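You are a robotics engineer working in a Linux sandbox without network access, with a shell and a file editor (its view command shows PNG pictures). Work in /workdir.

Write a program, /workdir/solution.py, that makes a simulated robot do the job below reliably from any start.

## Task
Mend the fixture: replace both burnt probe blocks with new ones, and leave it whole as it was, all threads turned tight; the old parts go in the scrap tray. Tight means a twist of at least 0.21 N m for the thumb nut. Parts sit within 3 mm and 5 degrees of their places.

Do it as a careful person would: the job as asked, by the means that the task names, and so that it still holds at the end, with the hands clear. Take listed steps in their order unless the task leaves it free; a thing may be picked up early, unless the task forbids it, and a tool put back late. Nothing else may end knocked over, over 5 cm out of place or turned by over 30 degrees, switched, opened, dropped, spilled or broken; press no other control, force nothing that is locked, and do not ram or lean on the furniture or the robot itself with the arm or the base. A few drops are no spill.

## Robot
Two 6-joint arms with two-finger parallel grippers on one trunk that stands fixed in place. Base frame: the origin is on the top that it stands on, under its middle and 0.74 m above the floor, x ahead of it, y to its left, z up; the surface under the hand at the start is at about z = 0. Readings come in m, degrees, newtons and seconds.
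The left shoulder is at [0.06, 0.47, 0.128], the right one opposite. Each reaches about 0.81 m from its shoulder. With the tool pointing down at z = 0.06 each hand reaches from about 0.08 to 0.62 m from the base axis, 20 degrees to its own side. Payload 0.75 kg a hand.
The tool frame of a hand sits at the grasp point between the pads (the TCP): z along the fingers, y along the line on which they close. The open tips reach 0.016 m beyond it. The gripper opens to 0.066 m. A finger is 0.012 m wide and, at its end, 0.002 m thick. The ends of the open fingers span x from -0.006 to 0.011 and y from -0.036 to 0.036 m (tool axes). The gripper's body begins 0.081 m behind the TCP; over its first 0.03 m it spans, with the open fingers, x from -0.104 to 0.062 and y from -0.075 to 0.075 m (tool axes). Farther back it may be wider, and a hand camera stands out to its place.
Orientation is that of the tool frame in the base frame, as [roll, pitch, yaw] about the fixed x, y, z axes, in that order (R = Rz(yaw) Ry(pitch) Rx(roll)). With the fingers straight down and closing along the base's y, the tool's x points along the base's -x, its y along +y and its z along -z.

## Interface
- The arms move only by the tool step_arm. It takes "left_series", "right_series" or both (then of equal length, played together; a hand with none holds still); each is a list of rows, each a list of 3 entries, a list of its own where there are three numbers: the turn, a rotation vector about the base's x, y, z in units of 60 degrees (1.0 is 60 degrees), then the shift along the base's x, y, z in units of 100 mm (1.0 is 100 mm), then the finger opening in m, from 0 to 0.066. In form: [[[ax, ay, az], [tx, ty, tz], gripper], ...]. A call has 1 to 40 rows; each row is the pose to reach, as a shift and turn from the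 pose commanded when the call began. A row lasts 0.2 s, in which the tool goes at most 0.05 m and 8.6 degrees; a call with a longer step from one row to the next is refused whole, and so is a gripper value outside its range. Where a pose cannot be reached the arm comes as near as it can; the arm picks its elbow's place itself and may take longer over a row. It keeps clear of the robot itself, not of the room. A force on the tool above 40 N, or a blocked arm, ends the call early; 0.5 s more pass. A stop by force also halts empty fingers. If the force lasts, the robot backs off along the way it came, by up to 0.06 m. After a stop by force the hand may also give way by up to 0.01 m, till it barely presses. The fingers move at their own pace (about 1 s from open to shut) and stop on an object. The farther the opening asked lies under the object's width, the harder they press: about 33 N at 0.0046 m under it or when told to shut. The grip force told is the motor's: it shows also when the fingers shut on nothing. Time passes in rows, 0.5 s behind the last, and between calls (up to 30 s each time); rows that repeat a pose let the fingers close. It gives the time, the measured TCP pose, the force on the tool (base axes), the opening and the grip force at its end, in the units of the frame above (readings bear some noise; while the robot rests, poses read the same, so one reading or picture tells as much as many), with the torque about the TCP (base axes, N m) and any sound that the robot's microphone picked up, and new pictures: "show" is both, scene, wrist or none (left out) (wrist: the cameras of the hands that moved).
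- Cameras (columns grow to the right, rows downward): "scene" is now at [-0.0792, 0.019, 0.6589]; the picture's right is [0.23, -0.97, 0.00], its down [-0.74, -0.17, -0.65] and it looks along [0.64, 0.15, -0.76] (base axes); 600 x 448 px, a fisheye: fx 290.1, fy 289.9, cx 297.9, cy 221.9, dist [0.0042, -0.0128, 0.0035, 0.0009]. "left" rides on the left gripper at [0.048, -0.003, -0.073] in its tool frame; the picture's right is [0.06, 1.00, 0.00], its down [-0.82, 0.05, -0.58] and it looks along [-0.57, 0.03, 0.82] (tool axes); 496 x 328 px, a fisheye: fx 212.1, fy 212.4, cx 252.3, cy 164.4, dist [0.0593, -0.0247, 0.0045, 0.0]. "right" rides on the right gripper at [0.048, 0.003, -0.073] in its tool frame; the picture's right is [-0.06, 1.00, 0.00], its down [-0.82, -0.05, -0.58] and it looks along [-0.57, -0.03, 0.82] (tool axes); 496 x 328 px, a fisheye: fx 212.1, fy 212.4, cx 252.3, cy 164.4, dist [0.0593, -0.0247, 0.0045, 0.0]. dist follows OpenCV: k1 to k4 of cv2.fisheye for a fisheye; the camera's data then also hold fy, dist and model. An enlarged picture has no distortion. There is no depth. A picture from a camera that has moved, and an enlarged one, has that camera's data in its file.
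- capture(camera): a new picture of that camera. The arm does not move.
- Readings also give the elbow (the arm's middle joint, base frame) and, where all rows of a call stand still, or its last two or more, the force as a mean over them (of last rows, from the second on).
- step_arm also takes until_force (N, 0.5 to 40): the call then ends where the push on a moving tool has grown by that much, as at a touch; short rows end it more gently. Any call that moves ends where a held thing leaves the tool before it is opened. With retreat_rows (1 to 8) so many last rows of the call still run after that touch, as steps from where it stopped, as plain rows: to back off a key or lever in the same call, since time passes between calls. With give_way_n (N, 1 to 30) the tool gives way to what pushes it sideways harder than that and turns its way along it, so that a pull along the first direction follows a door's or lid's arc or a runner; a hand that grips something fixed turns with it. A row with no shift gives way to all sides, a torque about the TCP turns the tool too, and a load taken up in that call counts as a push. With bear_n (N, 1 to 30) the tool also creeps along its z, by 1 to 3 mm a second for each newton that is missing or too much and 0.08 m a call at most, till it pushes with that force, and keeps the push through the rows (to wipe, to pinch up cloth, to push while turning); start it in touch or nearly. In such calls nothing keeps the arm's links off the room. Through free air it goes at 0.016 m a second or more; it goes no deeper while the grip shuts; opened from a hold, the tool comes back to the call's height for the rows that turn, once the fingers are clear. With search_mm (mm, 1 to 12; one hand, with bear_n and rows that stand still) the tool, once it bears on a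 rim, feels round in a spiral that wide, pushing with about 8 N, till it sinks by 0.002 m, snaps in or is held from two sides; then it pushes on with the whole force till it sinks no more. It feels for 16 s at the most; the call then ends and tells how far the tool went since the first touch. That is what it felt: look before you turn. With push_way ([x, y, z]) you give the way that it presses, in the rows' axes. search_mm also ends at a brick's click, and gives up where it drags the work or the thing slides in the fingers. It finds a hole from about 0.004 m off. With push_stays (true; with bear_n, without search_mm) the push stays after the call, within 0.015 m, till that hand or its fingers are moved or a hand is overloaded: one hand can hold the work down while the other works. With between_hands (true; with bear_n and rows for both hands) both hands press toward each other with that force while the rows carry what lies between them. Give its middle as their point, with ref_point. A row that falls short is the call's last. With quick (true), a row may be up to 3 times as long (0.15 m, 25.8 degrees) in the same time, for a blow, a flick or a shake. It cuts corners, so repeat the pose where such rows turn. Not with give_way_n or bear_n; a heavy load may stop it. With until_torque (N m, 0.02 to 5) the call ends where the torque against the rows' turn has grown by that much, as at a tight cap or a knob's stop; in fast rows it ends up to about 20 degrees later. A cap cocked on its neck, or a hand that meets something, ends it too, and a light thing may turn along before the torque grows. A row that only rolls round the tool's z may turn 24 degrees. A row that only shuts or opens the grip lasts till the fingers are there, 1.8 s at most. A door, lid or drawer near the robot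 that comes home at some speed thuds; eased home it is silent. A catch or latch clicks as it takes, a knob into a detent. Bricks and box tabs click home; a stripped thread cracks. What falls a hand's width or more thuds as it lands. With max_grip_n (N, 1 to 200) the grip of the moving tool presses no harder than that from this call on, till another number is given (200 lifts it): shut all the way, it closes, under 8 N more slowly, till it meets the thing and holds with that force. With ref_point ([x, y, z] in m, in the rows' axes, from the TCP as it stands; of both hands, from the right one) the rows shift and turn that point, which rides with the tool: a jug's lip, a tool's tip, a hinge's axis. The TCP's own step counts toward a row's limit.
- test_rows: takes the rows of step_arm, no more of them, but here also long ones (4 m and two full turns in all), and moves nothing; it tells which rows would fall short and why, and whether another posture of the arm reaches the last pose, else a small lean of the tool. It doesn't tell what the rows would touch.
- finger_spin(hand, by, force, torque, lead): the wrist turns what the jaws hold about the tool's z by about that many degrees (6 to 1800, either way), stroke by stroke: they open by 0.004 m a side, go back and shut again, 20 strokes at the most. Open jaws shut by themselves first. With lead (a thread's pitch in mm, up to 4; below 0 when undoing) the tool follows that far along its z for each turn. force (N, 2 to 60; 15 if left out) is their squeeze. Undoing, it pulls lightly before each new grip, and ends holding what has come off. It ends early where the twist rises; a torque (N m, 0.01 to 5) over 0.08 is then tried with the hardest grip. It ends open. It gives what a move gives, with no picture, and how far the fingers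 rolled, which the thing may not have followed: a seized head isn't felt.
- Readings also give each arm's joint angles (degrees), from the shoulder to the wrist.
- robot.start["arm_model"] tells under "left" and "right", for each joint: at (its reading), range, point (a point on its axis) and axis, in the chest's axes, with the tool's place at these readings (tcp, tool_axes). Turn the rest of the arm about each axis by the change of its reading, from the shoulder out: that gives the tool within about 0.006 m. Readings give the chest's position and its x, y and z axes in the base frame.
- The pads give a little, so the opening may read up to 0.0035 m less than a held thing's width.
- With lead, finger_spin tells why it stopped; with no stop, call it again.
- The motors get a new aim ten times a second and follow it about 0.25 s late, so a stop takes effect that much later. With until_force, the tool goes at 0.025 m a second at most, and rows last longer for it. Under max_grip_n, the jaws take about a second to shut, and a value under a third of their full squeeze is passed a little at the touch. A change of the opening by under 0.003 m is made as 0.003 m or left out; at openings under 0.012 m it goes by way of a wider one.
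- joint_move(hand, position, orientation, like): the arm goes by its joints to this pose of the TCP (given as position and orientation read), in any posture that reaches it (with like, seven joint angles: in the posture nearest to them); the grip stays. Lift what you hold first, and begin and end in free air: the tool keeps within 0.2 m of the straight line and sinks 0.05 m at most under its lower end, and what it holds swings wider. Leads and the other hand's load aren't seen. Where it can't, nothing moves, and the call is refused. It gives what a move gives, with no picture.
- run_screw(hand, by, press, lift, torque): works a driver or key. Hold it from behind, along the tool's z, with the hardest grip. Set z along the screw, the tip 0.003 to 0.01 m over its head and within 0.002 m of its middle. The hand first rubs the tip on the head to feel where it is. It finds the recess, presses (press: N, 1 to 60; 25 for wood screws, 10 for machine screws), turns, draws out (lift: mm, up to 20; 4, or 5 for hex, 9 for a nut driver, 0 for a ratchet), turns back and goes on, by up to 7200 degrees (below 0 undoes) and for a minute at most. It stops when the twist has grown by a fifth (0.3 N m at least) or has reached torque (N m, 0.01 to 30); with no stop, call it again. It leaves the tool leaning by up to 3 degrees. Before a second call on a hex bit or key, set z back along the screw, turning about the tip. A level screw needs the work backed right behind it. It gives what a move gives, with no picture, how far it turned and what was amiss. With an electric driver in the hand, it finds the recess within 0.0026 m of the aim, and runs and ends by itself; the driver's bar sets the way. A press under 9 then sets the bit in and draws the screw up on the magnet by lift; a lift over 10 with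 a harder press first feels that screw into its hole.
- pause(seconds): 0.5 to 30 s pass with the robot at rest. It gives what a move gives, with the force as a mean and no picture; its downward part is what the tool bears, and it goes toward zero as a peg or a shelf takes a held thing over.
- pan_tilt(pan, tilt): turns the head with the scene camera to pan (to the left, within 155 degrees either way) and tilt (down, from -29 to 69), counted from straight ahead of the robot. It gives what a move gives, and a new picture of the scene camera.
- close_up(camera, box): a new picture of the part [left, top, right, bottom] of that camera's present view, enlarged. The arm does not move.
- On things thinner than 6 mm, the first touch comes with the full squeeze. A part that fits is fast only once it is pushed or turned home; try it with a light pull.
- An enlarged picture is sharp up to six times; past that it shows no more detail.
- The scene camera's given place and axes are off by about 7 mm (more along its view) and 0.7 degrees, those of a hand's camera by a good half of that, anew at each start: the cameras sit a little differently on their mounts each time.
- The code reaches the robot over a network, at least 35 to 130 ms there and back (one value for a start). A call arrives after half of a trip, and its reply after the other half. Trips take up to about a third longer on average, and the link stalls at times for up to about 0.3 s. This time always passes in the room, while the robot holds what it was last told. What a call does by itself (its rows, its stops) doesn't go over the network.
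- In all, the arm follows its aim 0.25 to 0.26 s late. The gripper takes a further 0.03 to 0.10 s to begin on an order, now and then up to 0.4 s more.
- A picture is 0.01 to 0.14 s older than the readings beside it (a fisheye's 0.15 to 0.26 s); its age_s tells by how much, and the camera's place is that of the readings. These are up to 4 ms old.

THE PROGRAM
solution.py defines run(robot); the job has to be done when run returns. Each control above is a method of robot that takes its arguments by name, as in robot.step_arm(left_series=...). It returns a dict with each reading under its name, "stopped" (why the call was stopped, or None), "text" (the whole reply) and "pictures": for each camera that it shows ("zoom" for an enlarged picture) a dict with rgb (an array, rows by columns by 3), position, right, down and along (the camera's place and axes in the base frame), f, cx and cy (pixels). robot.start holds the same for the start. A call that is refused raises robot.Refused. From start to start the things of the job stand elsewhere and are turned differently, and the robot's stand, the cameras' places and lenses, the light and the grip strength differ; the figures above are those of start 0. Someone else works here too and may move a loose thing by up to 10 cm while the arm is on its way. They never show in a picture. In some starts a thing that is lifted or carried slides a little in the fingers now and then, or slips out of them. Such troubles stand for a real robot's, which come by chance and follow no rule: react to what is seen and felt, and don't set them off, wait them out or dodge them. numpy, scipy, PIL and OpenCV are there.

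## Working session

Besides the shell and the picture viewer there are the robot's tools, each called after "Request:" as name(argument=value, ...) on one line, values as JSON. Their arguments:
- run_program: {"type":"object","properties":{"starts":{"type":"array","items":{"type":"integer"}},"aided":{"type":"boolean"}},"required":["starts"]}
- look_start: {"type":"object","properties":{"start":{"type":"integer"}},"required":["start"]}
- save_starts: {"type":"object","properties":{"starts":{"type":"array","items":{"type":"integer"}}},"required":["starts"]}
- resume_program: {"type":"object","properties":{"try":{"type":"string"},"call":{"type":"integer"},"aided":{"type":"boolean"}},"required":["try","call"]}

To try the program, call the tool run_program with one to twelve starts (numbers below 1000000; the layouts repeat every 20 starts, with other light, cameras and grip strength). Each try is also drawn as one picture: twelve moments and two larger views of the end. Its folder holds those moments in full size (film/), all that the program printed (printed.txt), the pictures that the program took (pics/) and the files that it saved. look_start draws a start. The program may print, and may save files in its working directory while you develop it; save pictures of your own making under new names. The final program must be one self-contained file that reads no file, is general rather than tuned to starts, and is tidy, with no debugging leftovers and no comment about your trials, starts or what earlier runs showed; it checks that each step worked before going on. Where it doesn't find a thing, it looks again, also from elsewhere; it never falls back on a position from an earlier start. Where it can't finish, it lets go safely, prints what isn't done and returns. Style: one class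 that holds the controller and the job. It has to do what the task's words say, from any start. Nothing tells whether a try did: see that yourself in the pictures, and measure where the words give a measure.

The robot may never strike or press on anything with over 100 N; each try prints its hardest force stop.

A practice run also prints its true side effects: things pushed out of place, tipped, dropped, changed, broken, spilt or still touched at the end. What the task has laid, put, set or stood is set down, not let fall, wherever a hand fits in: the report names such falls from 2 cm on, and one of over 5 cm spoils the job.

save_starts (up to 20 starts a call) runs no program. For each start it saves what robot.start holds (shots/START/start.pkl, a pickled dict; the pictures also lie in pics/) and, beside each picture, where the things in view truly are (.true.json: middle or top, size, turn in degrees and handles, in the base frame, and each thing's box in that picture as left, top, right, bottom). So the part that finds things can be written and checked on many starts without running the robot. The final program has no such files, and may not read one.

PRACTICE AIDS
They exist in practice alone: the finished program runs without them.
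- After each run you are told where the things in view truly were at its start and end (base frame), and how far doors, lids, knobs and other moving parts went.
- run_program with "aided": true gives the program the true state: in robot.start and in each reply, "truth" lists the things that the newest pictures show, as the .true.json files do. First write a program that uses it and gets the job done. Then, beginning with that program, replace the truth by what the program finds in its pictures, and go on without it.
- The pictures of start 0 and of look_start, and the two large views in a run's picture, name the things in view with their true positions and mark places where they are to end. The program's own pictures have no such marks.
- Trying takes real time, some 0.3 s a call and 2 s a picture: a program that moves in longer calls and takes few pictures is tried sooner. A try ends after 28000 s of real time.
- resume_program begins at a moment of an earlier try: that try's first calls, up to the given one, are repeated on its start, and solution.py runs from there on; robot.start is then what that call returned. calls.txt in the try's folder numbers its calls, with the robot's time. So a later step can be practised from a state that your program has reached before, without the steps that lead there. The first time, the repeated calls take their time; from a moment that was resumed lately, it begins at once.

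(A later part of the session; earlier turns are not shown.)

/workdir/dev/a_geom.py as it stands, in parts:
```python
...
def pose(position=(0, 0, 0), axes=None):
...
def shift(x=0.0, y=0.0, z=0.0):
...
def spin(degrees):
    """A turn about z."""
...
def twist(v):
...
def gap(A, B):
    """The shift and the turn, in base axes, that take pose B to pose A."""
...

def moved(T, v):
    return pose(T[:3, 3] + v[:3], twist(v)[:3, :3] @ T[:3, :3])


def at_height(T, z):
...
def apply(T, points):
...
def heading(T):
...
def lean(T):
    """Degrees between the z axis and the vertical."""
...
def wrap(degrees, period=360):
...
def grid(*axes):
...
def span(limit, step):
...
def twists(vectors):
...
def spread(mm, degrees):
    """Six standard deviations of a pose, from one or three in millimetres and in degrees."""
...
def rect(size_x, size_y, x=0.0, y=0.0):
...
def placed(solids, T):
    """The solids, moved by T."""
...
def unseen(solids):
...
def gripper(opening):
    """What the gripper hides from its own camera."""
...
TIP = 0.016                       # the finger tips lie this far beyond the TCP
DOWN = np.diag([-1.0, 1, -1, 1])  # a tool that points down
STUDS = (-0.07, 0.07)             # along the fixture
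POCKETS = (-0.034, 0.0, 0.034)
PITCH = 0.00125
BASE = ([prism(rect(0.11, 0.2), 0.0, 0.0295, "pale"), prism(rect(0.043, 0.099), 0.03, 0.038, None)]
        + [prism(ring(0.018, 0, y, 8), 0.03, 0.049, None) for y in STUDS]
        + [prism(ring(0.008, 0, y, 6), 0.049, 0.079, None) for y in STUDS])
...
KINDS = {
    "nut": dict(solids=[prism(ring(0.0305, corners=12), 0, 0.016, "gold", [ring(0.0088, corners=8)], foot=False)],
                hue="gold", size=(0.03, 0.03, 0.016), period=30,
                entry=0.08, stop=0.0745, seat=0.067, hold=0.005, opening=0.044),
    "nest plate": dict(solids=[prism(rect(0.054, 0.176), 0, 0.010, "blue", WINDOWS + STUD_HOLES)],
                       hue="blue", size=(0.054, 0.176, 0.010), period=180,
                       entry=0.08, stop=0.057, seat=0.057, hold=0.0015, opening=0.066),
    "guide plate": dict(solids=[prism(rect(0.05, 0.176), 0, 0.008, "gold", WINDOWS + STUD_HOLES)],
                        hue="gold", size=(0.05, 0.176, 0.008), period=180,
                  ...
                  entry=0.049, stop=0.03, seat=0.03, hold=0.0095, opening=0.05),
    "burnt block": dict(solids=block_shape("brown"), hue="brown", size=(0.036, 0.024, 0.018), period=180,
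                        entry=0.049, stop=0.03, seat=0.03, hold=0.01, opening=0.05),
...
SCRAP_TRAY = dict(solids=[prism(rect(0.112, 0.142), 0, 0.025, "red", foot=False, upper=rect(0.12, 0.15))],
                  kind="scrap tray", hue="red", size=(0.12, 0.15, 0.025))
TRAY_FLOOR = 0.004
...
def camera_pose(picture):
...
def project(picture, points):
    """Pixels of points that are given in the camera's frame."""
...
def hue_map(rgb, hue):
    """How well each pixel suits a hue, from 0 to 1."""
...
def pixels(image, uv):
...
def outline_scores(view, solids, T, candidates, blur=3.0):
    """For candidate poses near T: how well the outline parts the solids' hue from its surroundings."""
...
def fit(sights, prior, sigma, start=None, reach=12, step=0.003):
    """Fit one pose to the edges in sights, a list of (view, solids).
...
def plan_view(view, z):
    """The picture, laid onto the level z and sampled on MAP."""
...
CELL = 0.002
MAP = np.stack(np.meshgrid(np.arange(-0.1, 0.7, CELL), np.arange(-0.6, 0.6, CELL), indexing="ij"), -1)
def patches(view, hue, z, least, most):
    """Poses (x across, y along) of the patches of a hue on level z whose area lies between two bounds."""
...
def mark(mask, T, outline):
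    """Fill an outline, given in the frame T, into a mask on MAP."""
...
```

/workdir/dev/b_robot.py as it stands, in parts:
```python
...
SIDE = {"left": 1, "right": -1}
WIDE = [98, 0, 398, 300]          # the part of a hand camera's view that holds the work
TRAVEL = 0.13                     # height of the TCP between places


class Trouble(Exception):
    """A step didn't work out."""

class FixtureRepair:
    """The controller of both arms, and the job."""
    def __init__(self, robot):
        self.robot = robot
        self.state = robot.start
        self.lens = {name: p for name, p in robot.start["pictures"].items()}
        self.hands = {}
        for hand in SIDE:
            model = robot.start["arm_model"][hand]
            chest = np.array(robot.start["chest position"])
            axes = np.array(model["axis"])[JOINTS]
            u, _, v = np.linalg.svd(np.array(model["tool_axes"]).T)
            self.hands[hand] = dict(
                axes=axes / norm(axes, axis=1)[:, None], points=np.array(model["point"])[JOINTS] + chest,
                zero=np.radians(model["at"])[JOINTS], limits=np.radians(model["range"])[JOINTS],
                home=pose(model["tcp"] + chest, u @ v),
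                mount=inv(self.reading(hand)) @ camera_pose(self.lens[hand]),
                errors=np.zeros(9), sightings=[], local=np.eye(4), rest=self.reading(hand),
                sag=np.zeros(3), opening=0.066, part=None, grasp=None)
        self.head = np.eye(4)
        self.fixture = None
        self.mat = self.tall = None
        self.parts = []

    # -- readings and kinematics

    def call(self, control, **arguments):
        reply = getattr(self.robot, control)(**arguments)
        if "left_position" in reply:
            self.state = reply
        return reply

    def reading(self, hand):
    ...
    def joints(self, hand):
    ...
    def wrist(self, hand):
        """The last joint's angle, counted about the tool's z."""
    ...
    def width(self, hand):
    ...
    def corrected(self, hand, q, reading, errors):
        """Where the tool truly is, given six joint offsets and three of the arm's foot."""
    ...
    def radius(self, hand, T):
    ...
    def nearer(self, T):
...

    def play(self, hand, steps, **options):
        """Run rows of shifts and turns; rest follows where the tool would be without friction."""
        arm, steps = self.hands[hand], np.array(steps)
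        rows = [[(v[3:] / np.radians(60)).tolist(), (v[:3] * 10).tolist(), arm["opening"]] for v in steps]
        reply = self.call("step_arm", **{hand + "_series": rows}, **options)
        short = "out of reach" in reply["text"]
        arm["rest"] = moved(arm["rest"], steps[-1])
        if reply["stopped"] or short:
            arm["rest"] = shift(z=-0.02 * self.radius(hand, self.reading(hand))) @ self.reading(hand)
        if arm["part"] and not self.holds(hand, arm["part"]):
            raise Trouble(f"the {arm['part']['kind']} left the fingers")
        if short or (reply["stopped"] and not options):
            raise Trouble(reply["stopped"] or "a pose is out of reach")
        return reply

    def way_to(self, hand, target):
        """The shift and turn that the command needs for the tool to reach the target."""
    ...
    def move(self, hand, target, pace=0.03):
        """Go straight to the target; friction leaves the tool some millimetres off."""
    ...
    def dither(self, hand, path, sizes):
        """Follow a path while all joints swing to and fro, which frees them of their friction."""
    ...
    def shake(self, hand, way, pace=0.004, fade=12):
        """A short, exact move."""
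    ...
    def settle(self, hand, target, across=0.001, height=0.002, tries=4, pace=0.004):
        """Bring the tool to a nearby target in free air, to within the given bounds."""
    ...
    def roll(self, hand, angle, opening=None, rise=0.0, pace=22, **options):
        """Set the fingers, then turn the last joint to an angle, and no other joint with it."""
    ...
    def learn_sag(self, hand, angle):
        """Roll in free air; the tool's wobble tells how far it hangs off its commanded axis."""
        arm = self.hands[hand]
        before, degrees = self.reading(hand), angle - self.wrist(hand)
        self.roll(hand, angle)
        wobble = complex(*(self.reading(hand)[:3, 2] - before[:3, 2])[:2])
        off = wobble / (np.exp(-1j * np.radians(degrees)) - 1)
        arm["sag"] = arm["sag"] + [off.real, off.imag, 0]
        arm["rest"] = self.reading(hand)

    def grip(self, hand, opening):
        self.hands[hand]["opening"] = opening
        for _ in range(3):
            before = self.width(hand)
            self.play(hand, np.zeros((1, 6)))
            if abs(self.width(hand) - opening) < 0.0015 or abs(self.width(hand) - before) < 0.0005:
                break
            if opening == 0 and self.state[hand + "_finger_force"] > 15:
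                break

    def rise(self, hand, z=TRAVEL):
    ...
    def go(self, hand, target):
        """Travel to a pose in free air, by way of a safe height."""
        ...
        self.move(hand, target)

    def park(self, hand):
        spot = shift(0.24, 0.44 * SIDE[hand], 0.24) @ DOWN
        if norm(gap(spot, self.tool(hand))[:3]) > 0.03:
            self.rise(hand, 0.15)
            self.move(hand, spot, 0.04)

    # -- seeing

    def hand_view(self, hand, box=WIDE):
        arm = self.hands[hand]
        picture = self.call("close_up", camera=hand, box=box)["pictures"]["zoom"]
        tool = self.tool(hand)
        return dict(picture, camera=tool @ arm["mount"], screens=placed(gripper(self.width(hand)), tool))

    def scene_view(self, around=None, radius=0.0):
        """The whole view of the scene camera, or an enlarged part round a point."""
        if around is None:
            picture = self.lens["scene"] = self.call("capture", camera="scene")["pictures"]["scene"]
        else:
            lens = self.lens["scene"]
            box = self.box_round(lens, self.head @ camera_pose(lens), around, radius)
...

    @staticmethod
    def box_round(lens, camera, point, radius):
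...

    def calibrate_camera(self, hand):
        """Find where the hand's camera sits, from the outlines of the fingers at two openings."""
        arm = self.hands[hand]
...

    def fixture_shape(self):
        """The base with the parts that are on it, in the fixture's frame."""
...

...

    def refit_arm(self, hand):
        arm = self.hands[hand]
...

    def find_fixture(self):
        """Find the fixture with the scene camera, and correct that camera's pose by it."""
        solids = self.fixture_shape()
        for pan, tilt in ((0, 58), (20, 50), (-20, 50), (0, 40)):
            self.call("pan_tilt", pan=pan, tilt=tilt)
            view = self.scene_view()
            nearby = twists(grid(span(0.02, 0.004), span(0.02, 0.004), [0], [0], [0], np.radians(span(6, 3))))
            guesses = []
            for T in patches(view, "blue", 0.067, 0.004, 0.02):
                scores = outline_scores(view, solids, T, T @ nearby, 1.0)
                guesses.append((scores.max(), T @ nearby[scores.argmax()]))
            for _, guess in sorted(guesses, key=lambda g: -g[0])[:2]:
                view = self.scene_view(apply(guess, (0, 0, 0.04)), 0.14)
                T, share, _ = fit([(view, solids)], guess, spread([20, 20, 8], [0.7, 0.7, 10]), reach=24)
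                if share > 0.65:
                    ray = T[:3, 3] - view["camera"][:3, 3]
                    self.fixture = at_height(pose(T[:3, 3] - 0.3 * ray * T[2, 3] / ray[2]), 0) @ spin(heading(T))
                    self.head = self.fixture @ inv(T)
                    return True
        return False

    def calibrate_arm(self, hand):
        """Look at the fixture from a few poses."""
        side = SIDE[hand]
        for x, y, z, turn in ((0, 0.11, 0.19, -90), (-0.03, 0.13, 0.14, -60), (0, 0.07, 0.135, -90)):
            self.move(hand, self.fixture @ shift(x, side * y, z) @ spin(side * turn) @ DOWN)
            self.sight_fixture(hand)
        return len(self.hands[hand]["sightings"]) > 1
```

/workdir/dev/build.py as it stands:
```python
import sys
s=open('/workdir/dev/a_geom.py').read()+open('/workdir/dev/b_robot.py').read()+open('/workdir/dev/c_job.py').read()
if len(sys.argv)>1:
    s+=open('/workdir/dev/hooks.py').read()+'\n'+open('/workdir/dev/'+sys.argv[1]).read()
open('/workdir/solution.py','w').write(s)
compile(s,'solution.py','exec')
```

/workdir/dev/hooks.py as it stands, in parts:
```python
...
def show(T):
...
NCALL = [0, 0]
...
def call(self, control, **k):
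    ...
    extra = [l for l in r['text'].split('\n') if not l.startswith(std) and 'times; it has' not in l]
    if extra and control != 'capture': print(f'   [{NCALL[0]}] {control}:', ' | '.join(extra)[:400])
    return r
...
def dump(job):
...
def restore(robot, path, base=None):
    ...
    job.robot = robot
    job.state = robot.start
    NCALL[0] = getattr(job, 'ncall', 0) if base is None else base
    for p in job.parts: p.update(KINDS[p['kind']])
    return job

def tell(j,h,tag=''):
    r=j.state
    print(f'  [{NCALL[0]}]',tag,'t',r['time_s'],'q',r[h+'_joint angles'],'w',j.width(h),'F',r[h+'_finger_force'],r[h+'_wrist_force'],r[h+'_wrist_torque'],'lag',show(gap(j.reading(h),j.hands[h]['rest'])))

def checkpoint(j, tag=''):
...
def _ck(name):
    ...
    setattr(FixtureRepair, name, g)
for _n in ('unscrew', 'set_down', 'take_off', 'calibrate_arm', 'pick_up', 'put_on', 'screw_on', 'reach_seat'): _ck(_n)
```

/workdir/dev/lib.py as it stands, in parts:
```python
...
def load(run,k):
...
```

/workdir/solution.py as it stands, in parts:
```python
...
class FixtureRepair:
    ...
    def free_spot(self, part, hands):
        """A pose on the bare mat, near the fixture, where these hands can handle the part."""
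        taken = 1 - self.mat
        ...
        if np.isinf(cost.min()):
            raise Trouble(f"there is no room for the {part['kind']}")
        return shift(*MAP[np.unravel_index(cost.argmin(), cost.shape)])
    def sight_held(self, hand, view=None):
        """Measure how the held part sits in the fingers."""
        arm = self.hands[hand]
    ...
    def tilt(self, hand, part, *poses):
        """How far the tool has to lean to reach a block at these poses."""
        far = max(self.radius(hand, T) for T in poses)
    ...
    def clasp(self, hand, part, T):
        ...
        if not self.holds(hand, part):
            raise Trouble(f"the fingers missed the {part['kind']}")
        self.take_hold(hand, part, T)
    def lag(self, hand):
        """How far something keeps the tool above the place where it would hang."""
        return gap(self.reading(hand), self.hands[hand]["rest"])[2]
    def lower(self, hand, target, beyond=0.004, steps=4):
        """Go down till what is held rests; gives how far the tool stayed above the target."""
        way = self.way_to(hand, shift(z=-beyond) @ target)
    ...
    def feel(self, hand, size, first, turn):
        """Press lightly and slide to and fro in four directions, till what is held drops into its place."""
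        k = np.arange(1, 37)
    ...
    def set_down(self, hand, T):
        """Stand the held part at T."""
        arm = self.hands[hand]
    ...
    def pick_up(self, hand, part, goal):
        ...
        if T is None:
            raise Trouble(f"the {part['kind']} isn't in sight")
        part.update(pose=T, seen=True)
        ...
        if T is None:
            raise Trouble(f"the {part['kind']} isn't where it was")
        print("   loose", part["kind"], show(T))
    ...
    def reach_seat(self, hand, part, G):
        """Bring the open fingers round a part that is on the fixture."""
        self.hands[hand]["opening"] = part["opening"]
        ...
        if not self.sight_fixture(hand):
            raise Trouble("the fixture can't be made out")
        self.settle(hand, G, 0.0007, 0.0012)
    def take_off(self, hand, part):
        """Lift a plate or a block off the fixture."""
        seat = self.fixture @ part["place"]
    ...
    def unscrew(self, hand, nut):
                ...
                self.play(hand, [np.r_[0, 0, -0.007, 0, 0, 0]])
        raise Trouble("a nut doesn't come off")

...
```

View /tmp/m.jpg

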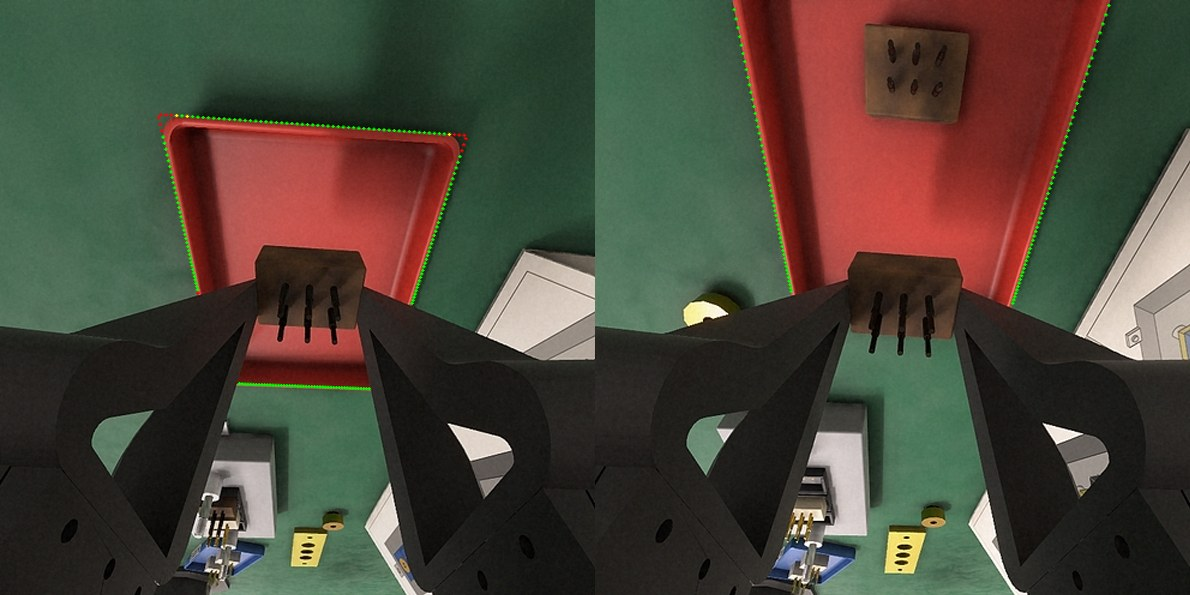

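```bash
cd /workdir && python3 - <<'E'
s=open('dev/b_robot.py').read()
s=s.replace('''TRAVEL = 0.13                     # height of the TCP between places
''','''TRAVEL = 0.13                     # height of the TCP between places
REACH = 0.565                     # of an upright tool at that height, from the arm's foot
GAZES = ((0, 58), (20, 50), (-20, 50), (0, 40))   # pan and tilt of the head
TWIST = 0.38                      # N m at the wrist for a tight nut, with room for friction and noise
''')
s=s.replace('''        self.head = np.eye(4)
        self.fixture = None
        self.mat = self.tall = None
        self.parts = []
''','''        self.head = np.eye(4)
        self.fixture = self.block_tray = None
        self.scrap_tray = dict(SCRAP_TRAY, pose=None, seen=True)
        self.mat = self.tall = None
        self.parts = []
''')
s=s.replace('''        reply = getattr(self.robot, control)(**arguments)
        if''','''        try:
            reply = getattr(self.robot, control)(**arguments)
        except self.robot.Refused as refusal:
            raise Trouble(str(refusal)) from None
        if''')
s=s.replace('''    def play(self, hand, steps, **options):
        """Run rows of shifts and turns; rest follows where the tool would be without friction."""
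        arm, steps = self.hands[hand], np.array(steps)
        rows = [[(v[3:] / np.radians(60)).tolist(), (v[:3] * 10).tolist(), arm["opening"]] for v in steps]
        reply = self.call("step_arm", **{hand + "_series": rows}, **options)
''','''    def series(self, hand, steps):
        opening = self.hands[hand]["opening"]
        return {hand + "_series": [[(v[3:] / np.radians(60)).tolist(), (v[:3] * 10).tolist(), opening] for v in steps]}

    def play(self, hand, steps, **options):
        """Run rows of shifts and turns; rest follows where the tool would be without friction."""
        arm, steps = self.hands[hand], np.array(steps)
        reply = self.call("step_arm", **self.series(hand, steps), **options)
''')
s=s.replace('''        before, degrees = self.reading(hand), angle - self.wrist(hand)
        self.roll(hand, angle)
''','''        before, degrees = self.reading(hand), angle - self.wrist(hand)
        arm["sag"] = np.zeros(3)
        self.roll(hand, angle)
''').replace('''arm["sag"] = arm["sag"] + [off.real, off.imag, 0]''','''arm["sag"] = np.clip([off.real, off.imag, 0], -0.04, 0.04)''')
s=s.replace('''    def grip(self, hand, opening):''','''    def roll_limit(self, hand, end):
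        """The wrist angle, on the way to an end, up to which the hand stays clear of the robot."""
        now, axis = self.wrist(hand), self.hands[hand]["rest"][:3, 2]
        angles = np.linspace(now, end, 25)[1:]
        rows = self.series(hand, np.outer(np.radians(angles - now), np.r_[0, 0, 0, axis]))
        reply = self.call("test_rows", **rows)
        print("test_rows", now, end, {k: v for k, v in reply.items()})
        return end

    def grip(self, hand, opening):''')
a=s.index('    def hand_view('); b=s.index('    @staticmethod')
s=s[:a]+'''    def from_hand(self, hand, picture):
        """A picture of the hand's camera with that camera's true pose, and the things that block its view."""
        arm, tool = self.hands[hand], self.tool(hand)
        screens = placed(gripper(self.width(hand)), tool)
        held = placed(arm["part"]["solids"], tool @ arm["grasp"]) if arm["part"] else []
        return dict(picture, camera=tool @ arm["mount"], screens=screens + held, fingers=screens)

    def hand_view(self, hand):
        return self.from_hand(hand, self.call("close_up", camera=hand, box=WIDE)["pictures"]["zoom"])

    def scene_view(self, gaze):
        if norm(np.subtract(self.state["head pan, tilt"], gaze)) > 2:
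            self.call("pan_tilt", pan=gaze[0], tilt=gaze[1])
        picture = self.lens["scene"] = self.call("capture", camera="scene")["pictures"]["scene"]
        return dict(picture, camera=self.head @ camera_pose(picture), screens=[])

    def scene_detail(self, point, radius):
        """An enlarged part of the scene camera's view, round a point."""
        lens = self.lens["scene"]
        local = apply(inv(self.head @ camera_pose(lens)), point)
        half = np.clip(lens["f"] * radius / norm(local), 40, 150)
        middle = np.clip(project(lens, local), half, np.array(lens["rgb"].shape[1::-1]) - half)
        box = [int(v) for v in np.r_[middle - half, middle + half]]
        picture = self.call("close_up", camera="scene", box=box)["pictures"]["zoom"]
        return dict(picture, camera=self.head @ camera_pose(picture), screens=[])

'''+s[s.index('    def calibrate_camera'):]
a=s.index('    def fixture_shape('); b=s.index('    def refit_arm(')
s=s[:a]+'''    def stack(self, but=None):
        """The parts that are on the fixture, in its frame."""
        return [solid for part in self.parts if part["fitted"] and part is not but
                for solid in placed(unseen(part["solids"]) if "block" in part["kind"] else part["solids"],
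                                    shift(z=part["raised"]) @ part["place"])]

    def sight_fixture(self, hand, view):
        """Measure the true pose of the hand against the fixture; improve the arm's model and the view by it."""
        arm, tool = self.hands[hand], self.tool(hand)
        share = 0
        if len(arm["sightings"]) > 1:
            T, share, information = fit([(view, BASE + unseen(self.stack()))], self.fixture, spread(2, 0.6))
        if share < 0.6:
            solids = BASE + self.stack()
            turns = twists(np.radians(grid([0], [0], [0], span(16, 2), span(16, 2), span(9, 3))))
            candidates = view["camera"] @ turns @ inv(view["camera"]) @ self.fixture
            best = candidates[outline_scores(view, solids, self.fixture, candidates, 4).argmax()]
            T, share, information = fit([(view, solids)], self.fixture, spread(15, 6), best, 24)
        if share < 0.6:
            return False
        true = self.fixture @ inv(T) @ tool
        covariance = inv(information + np.diag(spread(20, 8) ** -2.0)) + np.diag(spread(0.3, 0.12) ** 2)
        arm["sightings"].append((self.joints(hand), self.reading(hand), true, np.linalg.cholesky(inv(covariance)).T))
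        self.refit_arm(hand)
        arm["local"] = true @ inv(self.corrected(hand, self.joints(hand), self.reading(hand), arm["errors"]))
        view.update(self.from_hand(hand, view))
        return True

'''+s[b:]
a=s.index('    def find_fixture(')
s=s[:a]+'''    def find_fixture(self):
        """Find the fixture with the scene camera, and correct that camera's pose by it."""
        solids = BASE + self.stack()
        nearby = twists(grid(span(0.02, 0.004), span(0.02, 0.004), [0], [0], [0], np.radians(span(6, 3))))
        for gaze in GAZES:
            view = self.scene_view(gaze)
            guesses = []
            for T in patches(view, "blue", 0.067, 0.004, 0.02):
                scores = outline_scores(view, solids, T, T @ nearby, 1.0)
                guesses.append((scores.max(), T @ nearby[scores.argmax()]))
            for _, guess in sorted(guesses, key=lambda g: -g[0])[:2]:
                view = self.scene_detail(apply(guess, (0, 0, 0.04)), 0.14)
                T, share, _ = fit([(view, solids)], guess, spread([20, 20, 8], [0.7, 0.7, 10]), reach=24)
                if share > 0.65:
                    ray = T[:3, 3] - view["camera"][:3, 3]
                    self.fixture = at_height(pose(T[:3, 3] - 0.3 * ray * T[2, 3] / ray[2]), 0) @ spin(heading(T))
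                    self.head = self.fixture @ inv(T)
                    return
        raise Trouble("the fixture isn't in sight")

    def calibrate_arm(self, hand):
        """Look at the fixture from three poses, or more where it can't be made out."""
        side = SIDE[hand]
        self.use(hand)
        for x, y, z, turn in ((0, 0.11, 0.19, -90), (0, 0.14, 0.14, -65), (0, 0.07, 0.135, -90),
                              (0.02, 0.15, 0.2, -100), (0, 0.1, 0.16, -80)):
            self.move(hand, self.fixture @ shift(x, side * y, z) @ spin(side * turn) @ DOWN)
            self.sight_fixture(hand, self.hand_view(hand))
            if len(self.hands[hand]["sightings"]) > 2:
                return
        raise Trouble("the fixture can't be made out from the hand")

'''
s=s.replace('''    # -- seeing
''','''    def use(self, hand):
        """Get the other hand out of this one's way."""
        self.park("left" if hand == "right" else "right")

    # -- seeing
''')
open('dev/b_robot.py','w').write(s)
E
cat > dev/c_job.py <<'E'
    def survey(self, gaze=GAZES[0]):
        """With both hands out of the way, map the bare mat and what is too tall for a hand to pass over."""
        for hand in SIDE:
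            self.park(hand)
        view = self.scene_view(gaze)
        self.mat = cv2.medianBlur((hue_map(plan_view(view, 0), "green") > 0.4).astype(np.uint8), 5)
        if self.tall is None:
            labels = cv2.connectedComponents(1 - self.mat)[1]
            outer = np.r_[labels[0], labels[-1], labels[:, 0], labels[:, -1]]
            self.tall = np.isin(labels, outer[outer > 0]).astype(np.uint8)
        for T in patches(view, "red", 0.02, 0.01, 0.03):
            self.scrap_tray["pose"] = T
        return view

    def find_trays(self):
        for gaze in GAZES:
            for T in patches(self.survey(gaze), "blue", 0.012, 0.011, 0.025):
                if distance(T, self.fixture) > 0.1:
                    self.block_tray = T
            if self.block_tray is not None and self.scrap_tray["pose"] is not None:
                return
        raise Trouble("a tray isn't in sight")

    def free_spot(self, part, hands):
        """A pose on the bare mat, near the fixture, where these hands can handle the part."""
        taken = 1 - self.mat
        mark(taken, self.fixture, rect(0.13, 0.25))
        for other in self.parts:
            if other is not part and other["seen"]:
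                mark(taken, other["pose"], rect(other["size"][0] + 0.01, other["size"][1] + 0.01))
        half = max(part["size"][1] / 2 - 0.023, 0)
        room = cv2.distanceTransform(1 - taken, cv2.DIST_L2, 5) * CELL
        room = cv2.erode(room, np.ones((1, 2 * int(half / CELL) + 1), np.uint8))
        headroom = cv2.distanceTransform(1 - self.tall, cv2.DIST_L2, 5) * CELL
        radii = [norm(MAP - self.hands[hand]["points"][0, :2], axis=2) for hand in hands]
        far, near = np.max(radii, 0), np.min(radii, 0)
        cost = (norm(MAP - self.fixture[:2, 3], axis=2) + 6 * np.maximum(0.06 - room, 0)
                + 4 * np.maximum(0.14 - headroom, 0) + 3 * np.maximum(far - 0.5, 0) + 3 * np.maximum(0.27 - near, 0))
        if len(hands) == 1:  # the middle strip is kept for what goes from hand to hand
            cost += 0.15 * (abs(MAP[..., 1]) < 0.09 + half)
        cost[(room < 0.042) | (headroom < 0.1) | (far > REACH) | (near < 0.2)] = np.inf
        if np.isinf(cost.min()):
            raise Trouble(f"there is no room for the {part['kind']}")
        return shift(*MAP[np.unravel_index(cost.argmin(), cost.shape)])

    def sight_held(self, hand, view):
        """Measure how the held part sits in the fingers."""
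        arm, tool = self.hands[hand], self.tool(hand)
        solids, prior = arm["part"]["solids"], tool @ arm["grasp"]
        sights = [(dict(view, screens=view["fingers"]), solids)]
        sigma = spread([0.6, 3, 2], [4, 0.7, 8 if arm["part"]["kind"] == "nut" else 2])
        T, share, _ = fit(sights, prior, sigma, step=0.002)
        if share < 0.7:
            pivot = tool @ shift(0.0037, 0, TIP)
            slides = twists(grid(span(0.012, 0.002), [0], span(0.009, 0.003), [0], np.radians(span(24, 4)), [0]))
            candidates = pivot @ slides @ inv(pivot) @ prior
            best = candidates[outline_scores(*sights[0], prior, candidates).argmax()]
            T, share = max((T, share), fit(sights, best, sigma, step=0.002)[:2], key=lambda f: f[1])
        if share >= 0.55:
            arm["grasp"] = inv(tool) @ T
            view.update(self.from_hand(hand, view))

    def sight_seated(self, view, part):
        """Whether a part is at its place on the fixture; notes how far it stands above its seat."""
        seat, solids = self.seat(part), part["solids"]
        view = dict(view, screens=view["screens"] + placed(BASE[1:2] + self.stack(part), self.fixture))
        turns = np.radians(span(12, 6)) if part["kind"] == "nut" else [0]
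        candidates = seat @ twists(grid([0], [0], np.arange(0, part["entry"] - part["seat"], 0.001), [0], [0], turns))
        best = candidates[outline_scores(view, solids, seat, candidates, 1.5).argmax()]
        T, share, _ = fit([(view, solids)], best, spread([0.7, 0.7, 3], [2, 0.7, 3]), reach=8, step=0.002)
        if share < 0.55 or distance(T, seat) > 0.003:
            return False
        part.update(fitted=True, raised=max(T[2, 3] - seat[2, 3], 0), seen=False)
        return True

    def sight_loose(self, view, part, guess, wide=True):
        """The pose of a thing that stands near a guessed pose, or None."""
        solids = part["solids"]
        for reach, step, turn, blur in ((0.018, 0.003, 8, 4.0), (0.003, 0.001, 3, 1.5))[not wide:]:
            nearby = twists(grid(span(reach, step), span(reach, step), [0], [0], [0], np.radians(span(3 * turn, turn))))
            guess = guess @ nearby[outline_scores(view, solids, guess, guess @ nearby, blur).argmax()]
        T, share, _ = fit([(view, solids)], guess, spread([4, 4, 4], [1.2, 1.2, 8]), reach=8, step=0.002)
        return T if share > 0.68 else None

    def blobs(self, view, part, near):
        """Where the colour of a thing shows in a patch of about its size, the nearest first."""
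        area = part["size"][0] * part["size"][1]
        found = patches(view, part["hue"], near[2, 3] + 0.7 * part["size"][2], 0.4 * area, 2 * area + 0.001)
        return sorted((at_height(T, near[2, 3]) for T in found), key=lambda T: distance(T, near))

    def search_view(self, view, part, near):
        """Look for a loose thing where it was, then wherever its colour shows; notes its pose."""
        turns = (0,) if part["kind"] == "nut" else (90, 0) if part["size"][0] > part["size"][1] else (0, 90)
        others = [self.where(p) for p in self.parts
                  if p is not part and p["kind"] == part["kind"] and (p["seen"] or p["fitted"])]
        blobs = [T for T in self.blobs(view, part, near) if distance(T, near) < 0.16]
        for guess in [near] * part["seen"] + [T @ spin(turn) for T in blobs[:4] for turn in turns]:
            T = self.sight_loose(view, part, guess)
            if T is not None and all(distance(T, other) > 0.02 for other in others):
                part.update(pose=T, seen=True, fitted=False)
                return True
        return False

    def look_at(self, hand, T, z=0.15):
        """A view from the hand of the surroundings of a place."""
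        foot = self.hands[hand]["points"][0]
        outward = pose((foot[0], foot[1], z)) @ spin(self.bearing(hand, T))
        self.use(hand)
        self.go(hand, outward @ shift(np.clip(self.radius(hand, T) - 0.06, 0.22, 0.52)) @ DOWN)
        return self.hand_view(hand)

    def look_for(self, part):
        """Find a part anew: round its last place, then wherever the scene camera shows its colour."""
        last = self.where(part)
        for gaze in (None,) + GAZES[:3]:
            for spot in self.blobs(self.survey(gaze), part, at_height(last, 0))[:4] if gaze else [last]:
                hand = self.nearer(spot)
                if self.radius(hand, spot) > REACH + 0.03:
                    continue
                self.hands[hand]["opening"] = 0.066
                view, levels = self.look_at(hand, spot), [0.002]
                if distance(spot, self.fixture) < 0.15 and self.sight_fixture(hand, view):
                    if self.sight_seated(view, part):
                        return
                    levels += [0.033, 0.062]
                if any(self.search_view(view, part, at_height(spot, z)) for z in levels):
                    return
        raise Trouble(f"the {part['kind']} isn't in sight")

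    def find_burnt(self, blocks):
        """Tell the two burnt blocks from the good one by their dark tops."""
        tops = grid([-0.0155, -0.0135, 0.0135, 0.0155], span(0.008, 0.004), [0.018])
        for hand, z in ((self.nearer(self.fixture), 0.15), ("left", 0.17), ("right", 0.17)):
            view = self.look_at(hand, self.fixture, z)
            if self.sight_fixture(hand, view):
                light = [np.median(pixels(view["rgb"], project(view, apply(inv(view["camera"]) @ self.seat(block),
                                                                           tops))[None])) for block in blocks]
                burnt = [block for block, own in zip(blocks, light) if own < 0.65 * max(light)]
                if len(burnt) == 2:
                    for block in burnt:
                        block.update(KINDS["burnt block"], kind="burnt block")
                    return burnt
        raise Trouble("two burnt blocks can't be made out")

    # -- handling

    def add_part(self, kind, y, T=None):
        """Note a part that belongs at y on the fixture: one that is there, or a loose one near T."""
        self.parts.append(dict(KINDS[kind], kind=kind, place=shift(0, y, KINDS[kind]["seat"]),
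                               fitted=T is None, raised=0.0, pose=T, seen=False))
        return self.parts[-1]

    def seat(self, part):
        return self.fixture @ part["place"]

    def where(self, part):
        return shift(z=part["raised"]) @ self.seat(part) if part["fitted"] else part["pose"]

    def bearing(self, hand, T):
        return np.degrees(np.arctan2(*(T[:2, 3] - self.hands[hand]["points"][0, :2])[::-1]))

    def tilt(self, hand, part, *poses):
        """How far the tool has to lean to reach a block at these poses."""
        far = max(self.radius(hand, T) for T in poses)
        return np.interp(far, [0.53, 0.61], [0, 17]) if "block" in part["kind"] else 0.0

    def grasp_pose(self, hand, part, T, tilt=0.0):
        """The tool's pose for gripping a part at T."""
        prefer = self.bearing(hand, T) if part["kind"] == "nut" else -90 * SIDE[hand]
        turn = prefer + wrap(heading(T) + 90 - prefer, part["period"])
        tips = pose(apply(T, (0, 0, part["hold"]))) @ spin(turn) @ twist([0, 0, 0, 0, -np.radians(tilt), 0])
        return tips @ shift(0 if part["kind"] == "nut" else 0.0037, 0, TIP) @ DOWN

    def carry_pose(self, hand, T):
        """The tool's pose that brings the held part to T, or to T turned in a way that makes no odds."""
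        arm = self.hands[hand]
        prefer = self.bearing(hand, T) if arm["part"]["kind"] == "nut" else -90 * SIDE[hand]
        turn = wrap(prefer - 90 - heading(T))
        return T @ spin(turn - wrap(turn, arm["part"]["period"])) @ inv(arm["grasp"])

    def holds(self, hand, part):
        return -0.006 < self.width(hand) - part["size"][0] < 0.003 and self.state[hand + "_finger_force"] > 8

    def take_hold(self, hand, part, T):
        """Shut the fingers on the part at T."""
        self.grip(hand, 0.0)
        if not self.holds(hand, part):
            raise Trouble(f"the fingers missed the {part['kind']}")
        tool = self.tool(hand)
        grasp = inv(tool) @ T @ spin(heading(tool @ DOWN) - 90 - heading(T))
        grasp[1, 3] = 0
        self.hands[hand].update(part=part, grasp=grasp)
        part.update(fitted=False, pose=T, seen=False)

    def let_go(self, hand, part):
        """Ease off any push, open the fingers and lift them clear."""
        self.play(hand, [np.r_[0, 0, max(self.lag(hand), 0), 0, 0, 0]])
        self.hands[hand]["part"] = None
        self.grip(hand, part["opening"])
        self.play(hand, np.outer(np.arange(1, 7) / 6, [0, 0, 0.035, 0, 0, 0]))

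    def lag(self, hand):
        """How far something keeps the tool above the place where it would hang."""
        return gap(self.reading(hand), self.hands[hand]["rest"])[2]

    def lower(self, hand, target):
        """Go down till what is held rests; gives how far the tool stayed above the target."""
        way = self.way_to(hand, shift(z=-0.004) @ target)
        for _ in range(4):
            self.shake(hand, way, 0.002)
            if self.lag(hand) > 0.0035:
                break
            way = np.r_[0, 0, -0.004, 0, 0, 0]
        return gap(self.tool(hand), target)[2]

    def feel(self, hand, first, turn):
        """Press lightly and slide to and fro in four directions, till what is held drops into its place."""
        k = np.arange(1, 37)
        angle = np.radians(first + 45 * ((k - 1) // 8))
        swing = 0.003 * np.sin(k * np.pi / 4) * (k <= 32)
        path = np.zeros((36, 6))
        path[:, :3] = np.c_[swing * np.cos(angle), swing * np.sin(angle), np.full(36, self.lag(hand) - 0.005)]
        path[:, 5] = np.radians(turn) * np.sin(k * np.pi / 16) * (k <= 32)
        self.dither(hand, path, np.r_[np.full(30, 2.0), np.linspace(2, 0, 6)])

    def insert(self, hand, target):
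        """Work the held part down toward the target in short steps, feeling round where it catches."""
        felt = 0
        for _ in range(12):
            left = gap(self.tool(hand), target)[2]
            if self.lag(hand) < 0.0035:
                self.shake(hand, np.r_[0, 0, self.lag(hand) - np.clip(left + 0.005, 0.005, 0.009), 0, 0, 0], 0.002, 6)
            elif left < 0.0025 or felt == 3:
                break
            else:
                self.feel(hand, 22 * felt, (0, 1.3, -1.3)[felt])
                felt += 1

    def set_down(self, hand, T):
        """Stand the held part at T."""
        arm = self.hands[hand]
        part = arm["part"]
        self.go(hand, shift(z=0.045) @ self.carry_pose(hand, T))
        self.sight_held(hand, self.hand_view(hand))
        target = self.carry_pose(hand, T)
        self.settle(hand, shift(z=0.008) @ target, 0.003, 0.003, pace=0.008)
        if self.lower(hand, target) > 0.008:
            self.mat[mark(np.zeros_like(self.mat), T, rect(*part["size"][:2])) > 0] = 0
            raise Trouble(f"something is in the way of the {part['kind']}")
        part.update(pose=at_height(self.tool(hand) @ arm["grasp"], T[2, 3]), seen=True)
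        self.let_go(hand, part)

    def pick_up(self, hand, part, goal):
        """Lift a loose part that is to go to the goal."""
        arm = self.hands[hand]
        arm["opening"] = 0.066
        tilt = self.tilt(hand, part, part["pose"], goal)
        self.go(hand, at_height(self.grasp_pose(hand, part, part["pose"], tilt), 0.11 + 0.5 * part["pose"][2, 3]))
        if not self.search_view(self.hand_view(hand), part, part["pose"]):
            raise Trouble(f"the {part['kind']} isn't where it was")
        arm["opening"] = part["opening"]
        above = shift(z=part["size"][2] - part["hold"] + 0.008) @ self.grasp_pose(hand, part, part["pose"], tilt)
        self.go(hand, shift(z=0.015) @ above)
        self.settle(hand, above, 0.002, 0.003, pace=0.008)
        T = self.sight_loose(self.hand_view(hand), part, part["pose"], False)
        if T is None:
            raise Trouble(f"the {part['kind']} isn't where it was")
        self.settle(hand, self.grasp_pose(hand, part, T, tilt), 0.0007, 0.0012)
        self.take_hold(hand, part, T)
        self.play(hand, np.outer(np.arange(1, 9) / 8, [0, 0, 0.04, 0, 0, 0]))

    def reach_seat(self, hand, part):
        """Bring the open fingers round a part that is on the fixture."""
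        G = self.grasp_pose(hand, part, self.where(part), self.tilt(hand, part, self.seat(part)))
        self.hands[hand]["opening"] = part["opening"]
        self.go(hand, at_height(G, max(0.115, G[2, 3] + 0.03)))
        self.sight_fixture(hand, self.hand_view(hand))
        self.settle(hand, shift(z=part["size"][2] - part["hold"] + 0.006) @ G, 0.0015, 0.003, pace=0.008)
        if not self.sight_fixture(hand, self.hand_view(hand)):
            raise Trouble("the fixture can't be made out")
        self.settle(hand, G, 0.0007, 0.0012)
        return G

    def take_off(self, hand, part):
        """Lift a plate or a block off the fixture."""
        self.reach_seat(hand, part)
        self.take_hold(hand, part, self.where(part))
        self.play(hand, np.outer(np.arange(1, 17) / 16, [0, 0, part["entry"] + 0.017 - part["seat"], 0, 0, 0]))

    def put_on(self, hand, part):
        """Lower the held part into its place; it is let go only when it has got there."""
        arm = self.hands[hand]
        home = at_height(self.seat(part), part["stop"])
        above = shift(z=part["entry"] + 0.005 - part["stop"])
        self.go(hand, at_height(self.carry_pose(hand, home), TRAVEL))
        self.sight_held(hand, self.hand_view(hand))
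        for _ in range(3):
            self.settle(hand, shift(z=0.004) @ above @ self.carry_pose(hand, home), 0.002, 0.003, pace=0.006)
            view = self.hand_view(hand)
            self.sight_held(hand, view)
            if "plate" not in part["kind"]:  # a plate hides the base
                self.sight_fixture(hand, view)
            self.settle(hand, above @ self.carry_pose(hand, home), 0.0005, 0.002)
            self.insert(hand, self.carry_pose(hand, home))
            self.sight_held(hand, self.hand_view(hand))
            if gap(self.tool(hand) @ arm["grasp"], home)[2] < 0.003:
                part.update(fitted=True, raised=part["stop"] - part["seat"])
                return self.let_go(hand, part)
            self.play(hand, np.outer(np.arange(1, 11) / 10, [0, 0, self.way_to(hand, above @ self.carry_pose(hand, home))[2], 0, 0, 0]))
        raise Trouble(f"the {part['kind']} doesn't go into its place")

    def check_seat(self, hand, part, height):
        """See that a part is at its place, no higher than this."""
        view = self.hand_view(hand)
        if not (self.sight_fixture(hand, view) and self.sight_seated(view, part)):
            raise Trouble(f"the {part['kind']} isn't seen at its place")
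        if part["seat"] + part["raised"] > height + 0.003:
            raise Trouble(f"the {part['kind']} stands too high")

    # -- the nuts

    def straddle(self, hand, nut):
        """Put the open fingers round a nut on its stud; gives the wrist angles between which they can turn."""
        G = self.reach_seat(hand, nut)
        low, high = self.roll_limit(hand, -168), self.roll_limit(hand, 162)
        self.learn_sag(hand, max(low, high, key=abs))
        self.settle(hand, pose(G[:3, 3]) @ spin(heading(self.tool(hand) @ DOWN)) @ DOWN, 0.0007, 0.0012)
        return low, high

    def roll_back(self, hand, nut, angle):
        """Open the fingers and turn them round the nut, keeping them at its height."""
        off = gap(self.grasp_pose(hand, nut, self.where(nut)), self.tool(hand))[2]
        self.roll(hand, angle, nut["opening"], np.clip(off, -0.0015, 0.0015))

    def unscrew(self, hand, nut):
        """Turn a nut off its stud stroke by stroke; a light pull tells when it is free."""
        low, high = self.straddle(hand, nut)
        lead = PITCH * (high - low) / 360
        for _ in range(int(0.016 / lead)):
            self.roll_back(hand, nut, high)
            self.roll(hand, low, 0.0, lead)
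            if not self.holds(hand, nut):
                raise Trouble("the fingers missed the nut")
            nut["raised"] = min(nut["raised"] + lead, 0.008)
            if nut["raised"] > 0.007:
                before = self.tool(hand)
                self.shake(hand, np.r_[0, 0, 0.007, 0, 0, 0])
                lifted = gap(self.tool(hand), before)[2]
                if lifted > 0.004:
                    self.take_hold(hand, nut, shift(z=lifted) @ self.where(nut))
                    self.rise(hand)
                    return self.roll(hand, (low + high) / 2)
                self.play(hand, [np.r_[0, 0, -0.007, 0, 0, 0]])
        raise Trouble("a nut doesn't come off")

    def tighten(self, hand, nut, low):
        """Turn a nut on in small steps till the wrist bears the full twist; gives whether it does."""
        self.roll_back(hand, nut, low)
        self.grip(hand, 0.0)
        for _ in range(24):
            self.roll(hand, self.wrist(hand) + 3)
            if not self.holds(hand, nut):
                raise Trouble("the nut slipped out of the fingers")
            twists_read = [self.state[hand + "_wrist_torque"][2]]
            while len(twists_read) < 4 and np.mean(twists_read) > TWIST - 0.04:
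                twists_read.append(self.call("pause", seconds=0.5)[hand + "_wrist_torque"][2])
            print("    twist", self.wrist(hand), twists_read, self.width(hand))
            if np.mean(twists_read) > TWIST:
                return True
        return False

    # -- the steps of the job

    def fetch(self, part, goal=None):
        """Get a part into a hand that reaches the goal, by way of the mat if need be; gives that hand."""
        T = self.where(part)
        goal = T if goal is None else goal
        reach = REACH + 0.03 * ("block" in part["kind"])
        hand = min(SIDE, key=lambda h: max(self.radius(h, T), self.radius(h, goal)) + 0.002 * SIDE[h])
        if self.radius(hand, T) > reach:
            hand = self.nearer(T)
        if max(self.radius(self.nearer(P), P) for P in (T, goal)) > reach:
            raise Trouble(f"the {part['kind']} or its goal is out of reach")
        direct = self.radius(hand, goal) <= reach
        self.use(hand)
        if not part["fitted"]:
            self.pick_up(hand, part, goal if direct else T)
        elif part["kind"] == "nut":
            self.unscrew(hand, part)
        else:
            self.take_off(hand, part)
        if direct:
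            return hand
        self.set_down(hand, self.free_spot(part, SIDE))
        return self.fetch(part, goal)

    def set_aside(self, part):
        if part["fitted"] or distance(part["pose"], self.fixture) < 0.11 and part["pose"][2, 3] > 0.015:
            self.survey()
            hand = self.fetch(part)
            self.set_down(hand, self.free_spot(part, [hand]))

    def scrap(self, block):
        """Stand a burnt block in its half of the scrap tray."""
        tray = self.scrap_tray
        self.survey()
        if not self.scrapped(block):
            hand = self.fetch(block, tray["pose"])
            for z in (0.15, 0.22):
                if self.search_view(self.look_at(hand, tray["pose"], z), tray, at_height(tray["pose"], 0)):
                    break
            else:
                raise Trouble("the scrap tray isn't where it was")
            spots = [at_height(tray["pose"] @ shift(0, y), TRAY_FLOOR) for y in (-0.03, 0.03)]
            others = [p["pose"] for p in self.parts if p is not block and p["kind"] == block["kind"] and p["seen"]]
            spot = max(spots, key=lambda T: min(distance(T, P) for P in others or [self.fixture]))
            self.set_down(hand, pose(spot[:3, 3]) @ spin(heading(spot)))
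        view = self.look_at(self.nearer(tray["pose"]), tray["pose"])
        if not (self.search_view(view, tray, tray["pose"]) and self.search_view(view, block, block["pose"])
                and self.scrapped(block)):
            raise Trouble("the burnt block isn't seen in the scrap tray")

    def scrapped(self, block):
        x, y = apply(inv(self.scrap_tray["pose"]), self.where(block)[:3, 3])[:2]
        return not block["fitted"] and abs(x) < 0.045 and abs(y) < 0.06

    def put_back(self, part):
        if not part["fitted"] or part["seat"] + part["raised"] > part["stop"] + 0.003:
            self.survey()
            hand = self.fetch(part, self.seat(part))
            self.put_on(hand, part)
            self.check_seat(hand, part, part["stop"])

    def screw_down(self, nut):
        """Put a nut on its stud, run it down till it meets the plate, and tighten it."""
        self.put_back(nut)
        hand = self.nearer(self.seat(nut))
        self.use(hand)
        low, high = self.straddle(hand, nut)
        lead = PITCH * (high - low) / 360
        for stroke in range(int(0.013 / lead)):
            self.roll_back(hand, nut, low)
            push = 0.003 * (stroke == 0)
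            reply = self.roll(hand, high, 0.0, -lead - push, 22 if nut["raised"] > 0.003 else 11, until_torque=0.12)
            nut["raised"] = max(nut["raised"] - lead, 0)
            if reply["stopped"] and self.tighten(hand, nut, low):
                self.let_go(hand, nut)
                self.roll(hand, (low + high) / 2)
                return self.check_seat(hand, nut, nut["seat"] - 0.001)
        raise Trouble("a nut doesn't take its thread")

    def free_hands(self):
        """Draw both hands back from the work, and stand what they still hold on the mat."""
        for hand, arm in self.hands.items():
            part = arm["part"]
            if part and not self.holds(hand, part):
                part["pose"] = at_height(self.tool(hand) @ arm["grasp"], 0)
                arm["part"] = part = None
            if part:
                self.rise(hand)
                self.set_down(hand, self.free_spot(part, [hand]))
            else:
                if arm["opening"] == 0 and self.width(hand) > 0.004:
                    self.grip(hand, min(self.width(hand) + 0.014, 0.066))
                self.rise(hand)
                self.grip(hand, 0.066)
            if abs(self.wrist(hand)) > 100:
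                self.roll(hand, 0)

    def attempt(self, step, part, tries=6):
        """Do a step; after any trouble free the hands, find the part anew and do the step again."""
        for count in range(tries):
            try:
                if count:
                    self.free_hands()
                    self.look_for(part)
                return step(part)
            except Trouble as trouble:
                print(f"Trouble with the {part['kind']}: {trouble}")
        raise Trouble(f"the {part['kind']} couldn't be dealt with in {tries} tries")

    def get_ready(self):
        for hand in SIDE:
            self.park(hand)
            self.calibrate_camera(hand)
        self.find_fixture()
        self.find_trays()
        for hand in SIDE:
            self.calibrate_arm(hand)

    def mend(self):
        nuts = [self.add_part("nut", y) for y in STUDS]
        plates = [self.add_part(kind, 0) for kind in ("nest plate", "guide plate")]
        blocks = [self.add_part("block", y) for y in POCKETS]
        self.get_ready()
        for part in nuts + plates:
            self.attempt(self.set_aside, part)
        burnt = self.find_burnt(blocks)
        for block in burnt:
            self.attempt(self.scrap, block)
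        for block in burnt[::-1]:
            self.attempt(self.put_back, self.add_part("block", block["place"][1, 3], at_height(self.block_tray, TRAY_FLOOR)))
        for plate in plates[::-1]:
            self.attempt(self.put_back, plate)
        for nut in nuts:
            self.attempt(self.screw_down, nut)
        for hand in SIDE:
            self.park(hand)
E
python3 - <<'E'
s=open('/workdir/dev/a_geom.py').read()
s=s.replace('''def moved(T, v):''','''def distance(A, B):
    """How far apart two poses are, seen from above."""
    return norm(A[:2, 3] - B[:2, 3])


def moved(T, v):''')
open('/workdir/dev/a_geom.py','w').write(s)
s=open('/workdir/dev/hooks.py').read()
s=s.replace("for _n in ('unscrew', 'set_down', 'take_off', 'calibrate_arm', 'pick_up', 'put_on', 'screw_on', 'reach_seat'): _ck(_n)","""for _n in ('unscrew', 'set_down', 'take_off', 'get_ready', 'pick_up', 'put_on', 'straddle', 'set_aside', 'scrap', 'put_back', 'screw_down', 'look_for', 'free_hands', 'find_burnt'): _ck(_n)
def _after(name, say):
    f = getattr(FixtureRepair, name)
    def g(self, *a, **k):
        r = f(self, *a, **k)
        print(f'   [{NCALL[0]}] {name}', say(self, r, *a))
        return r
    setattr(FixtureRepair, name, g)
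def _inhand(j, h):
    a = j.hands[h]
    return show(inv(inv(j.grasp_pose(h, a['part'], spin(-90 * SIDE[h] - 90))) @ spin(-90 * SIDE[h] - 90)) @ a['grasp']) if a['part']['kind'] != 'nut' else show(a['grasp'])
_after('sight_held', lambda j, r, h, v: _inhand(j, h))
_after('sight_seated', lambda j, r, v, p: f"{p['kind']} {r} raised {p['raised'] * 1000:.1f}")
_after('free_spot', lambda j, r, p, h: show(r)[:2])
_after('lower', lambda j, r, h, t: f'{r * 1000:.1f} lag {j.lag(h) * 1000:.1f}')
_after('feel', lambda j, r, h, *a: f'z {j.tool(h)[2, 3] * 1000:.1f} lag {j.lag(h) * 1000:.1f}')
_after('insert', lambda j, r, h, t: f'{show(gap(j.tool(h), t))} lag {j.lag(h) * 1000:.1f}')
_after('find_fixture', lambda j, r: f'{show(j.fixture)} head {show(j.head)}')
_after('find_trays', lambda j, r: f"{show(j.block_tray)} {show(j.scrap_tray['pose'])}")
_after('calibrate_arm', lambda j, r, h: f"{h} {np.degrees(j.hands[h]['errors'][:6])} {j.hands[h]['errors'][6:] * 1000}")
_after('roll_back', lambda j, r, h, n, a: f"raised {n['raised'] * 1000:.1f} off {show(gap(j.tool(h), j.grasp_pose(h, n, j.where(n))))[:3]} lean {lean(j.tool(h)):.1f}")""")
s=s.replace("if extra and control != 'capture'","if extra and control not in ('capture', 'test_rows')")
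s=s.replace("    for p in job.parts: p.update(KINDS[p['kind']])\n","    for p in job.parts: p.update(KINDS[p['kind']])\n    job.state = dict(robot.start) if 'left_position' in robot.start else job.state\n")
s=s.replace("    job.state = robot.start\n","")
open('/workdir/dev/hooks.py','w').write(s)
E
cat > dev/full.py <<'E'
def run(robot):
    j=FixtureRepair(robot)
    try: j.mend()
    finally: dump(j)
E
cat > dev/x11.py <<'E'
def run(robot):
    j=FixtureRepair(robot)
    try:
        nuts = [j.add_part("nut", y) for y in STUDS]
        plates = [j.add_part(kind, 0) for kind in ("nest plate", "guide plate")]
        blocks = [j.add_part("block", y) for y in POCKETS]
        j.get_ready()
        h='right'; j.use(h)
        j.reach_seat(h,nuts[0]); checkpoint(j)
        j.roll_limit(h,-168); j.roll_limit(h,162)
    finally: dump(j)
E
python3 dev/build.py x11.py && python3 -c "
import pickle; d=pickle.load(open('shots/9/start.pkl','rb')); print(d.keys())"
```

```text
dict_keys(['stopped', 'text', 'time_s', 'left_position', 'left_orientation', 'left_wrist_force', 'left_wrist_torque', 'left_grip_width', 'left_finger_force', 'left_joint angles', 'left_elbow', 'right_position', 'right_orientation', 'right_wrist_force', 'right_wrist_torque', 'right_grip_width', 'right_finger_force', 'right_joint angles', 'right_elbow', 'chest position', 'chest axes', 'head pan, tilt', 'pictures', 'arm_model'])
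```

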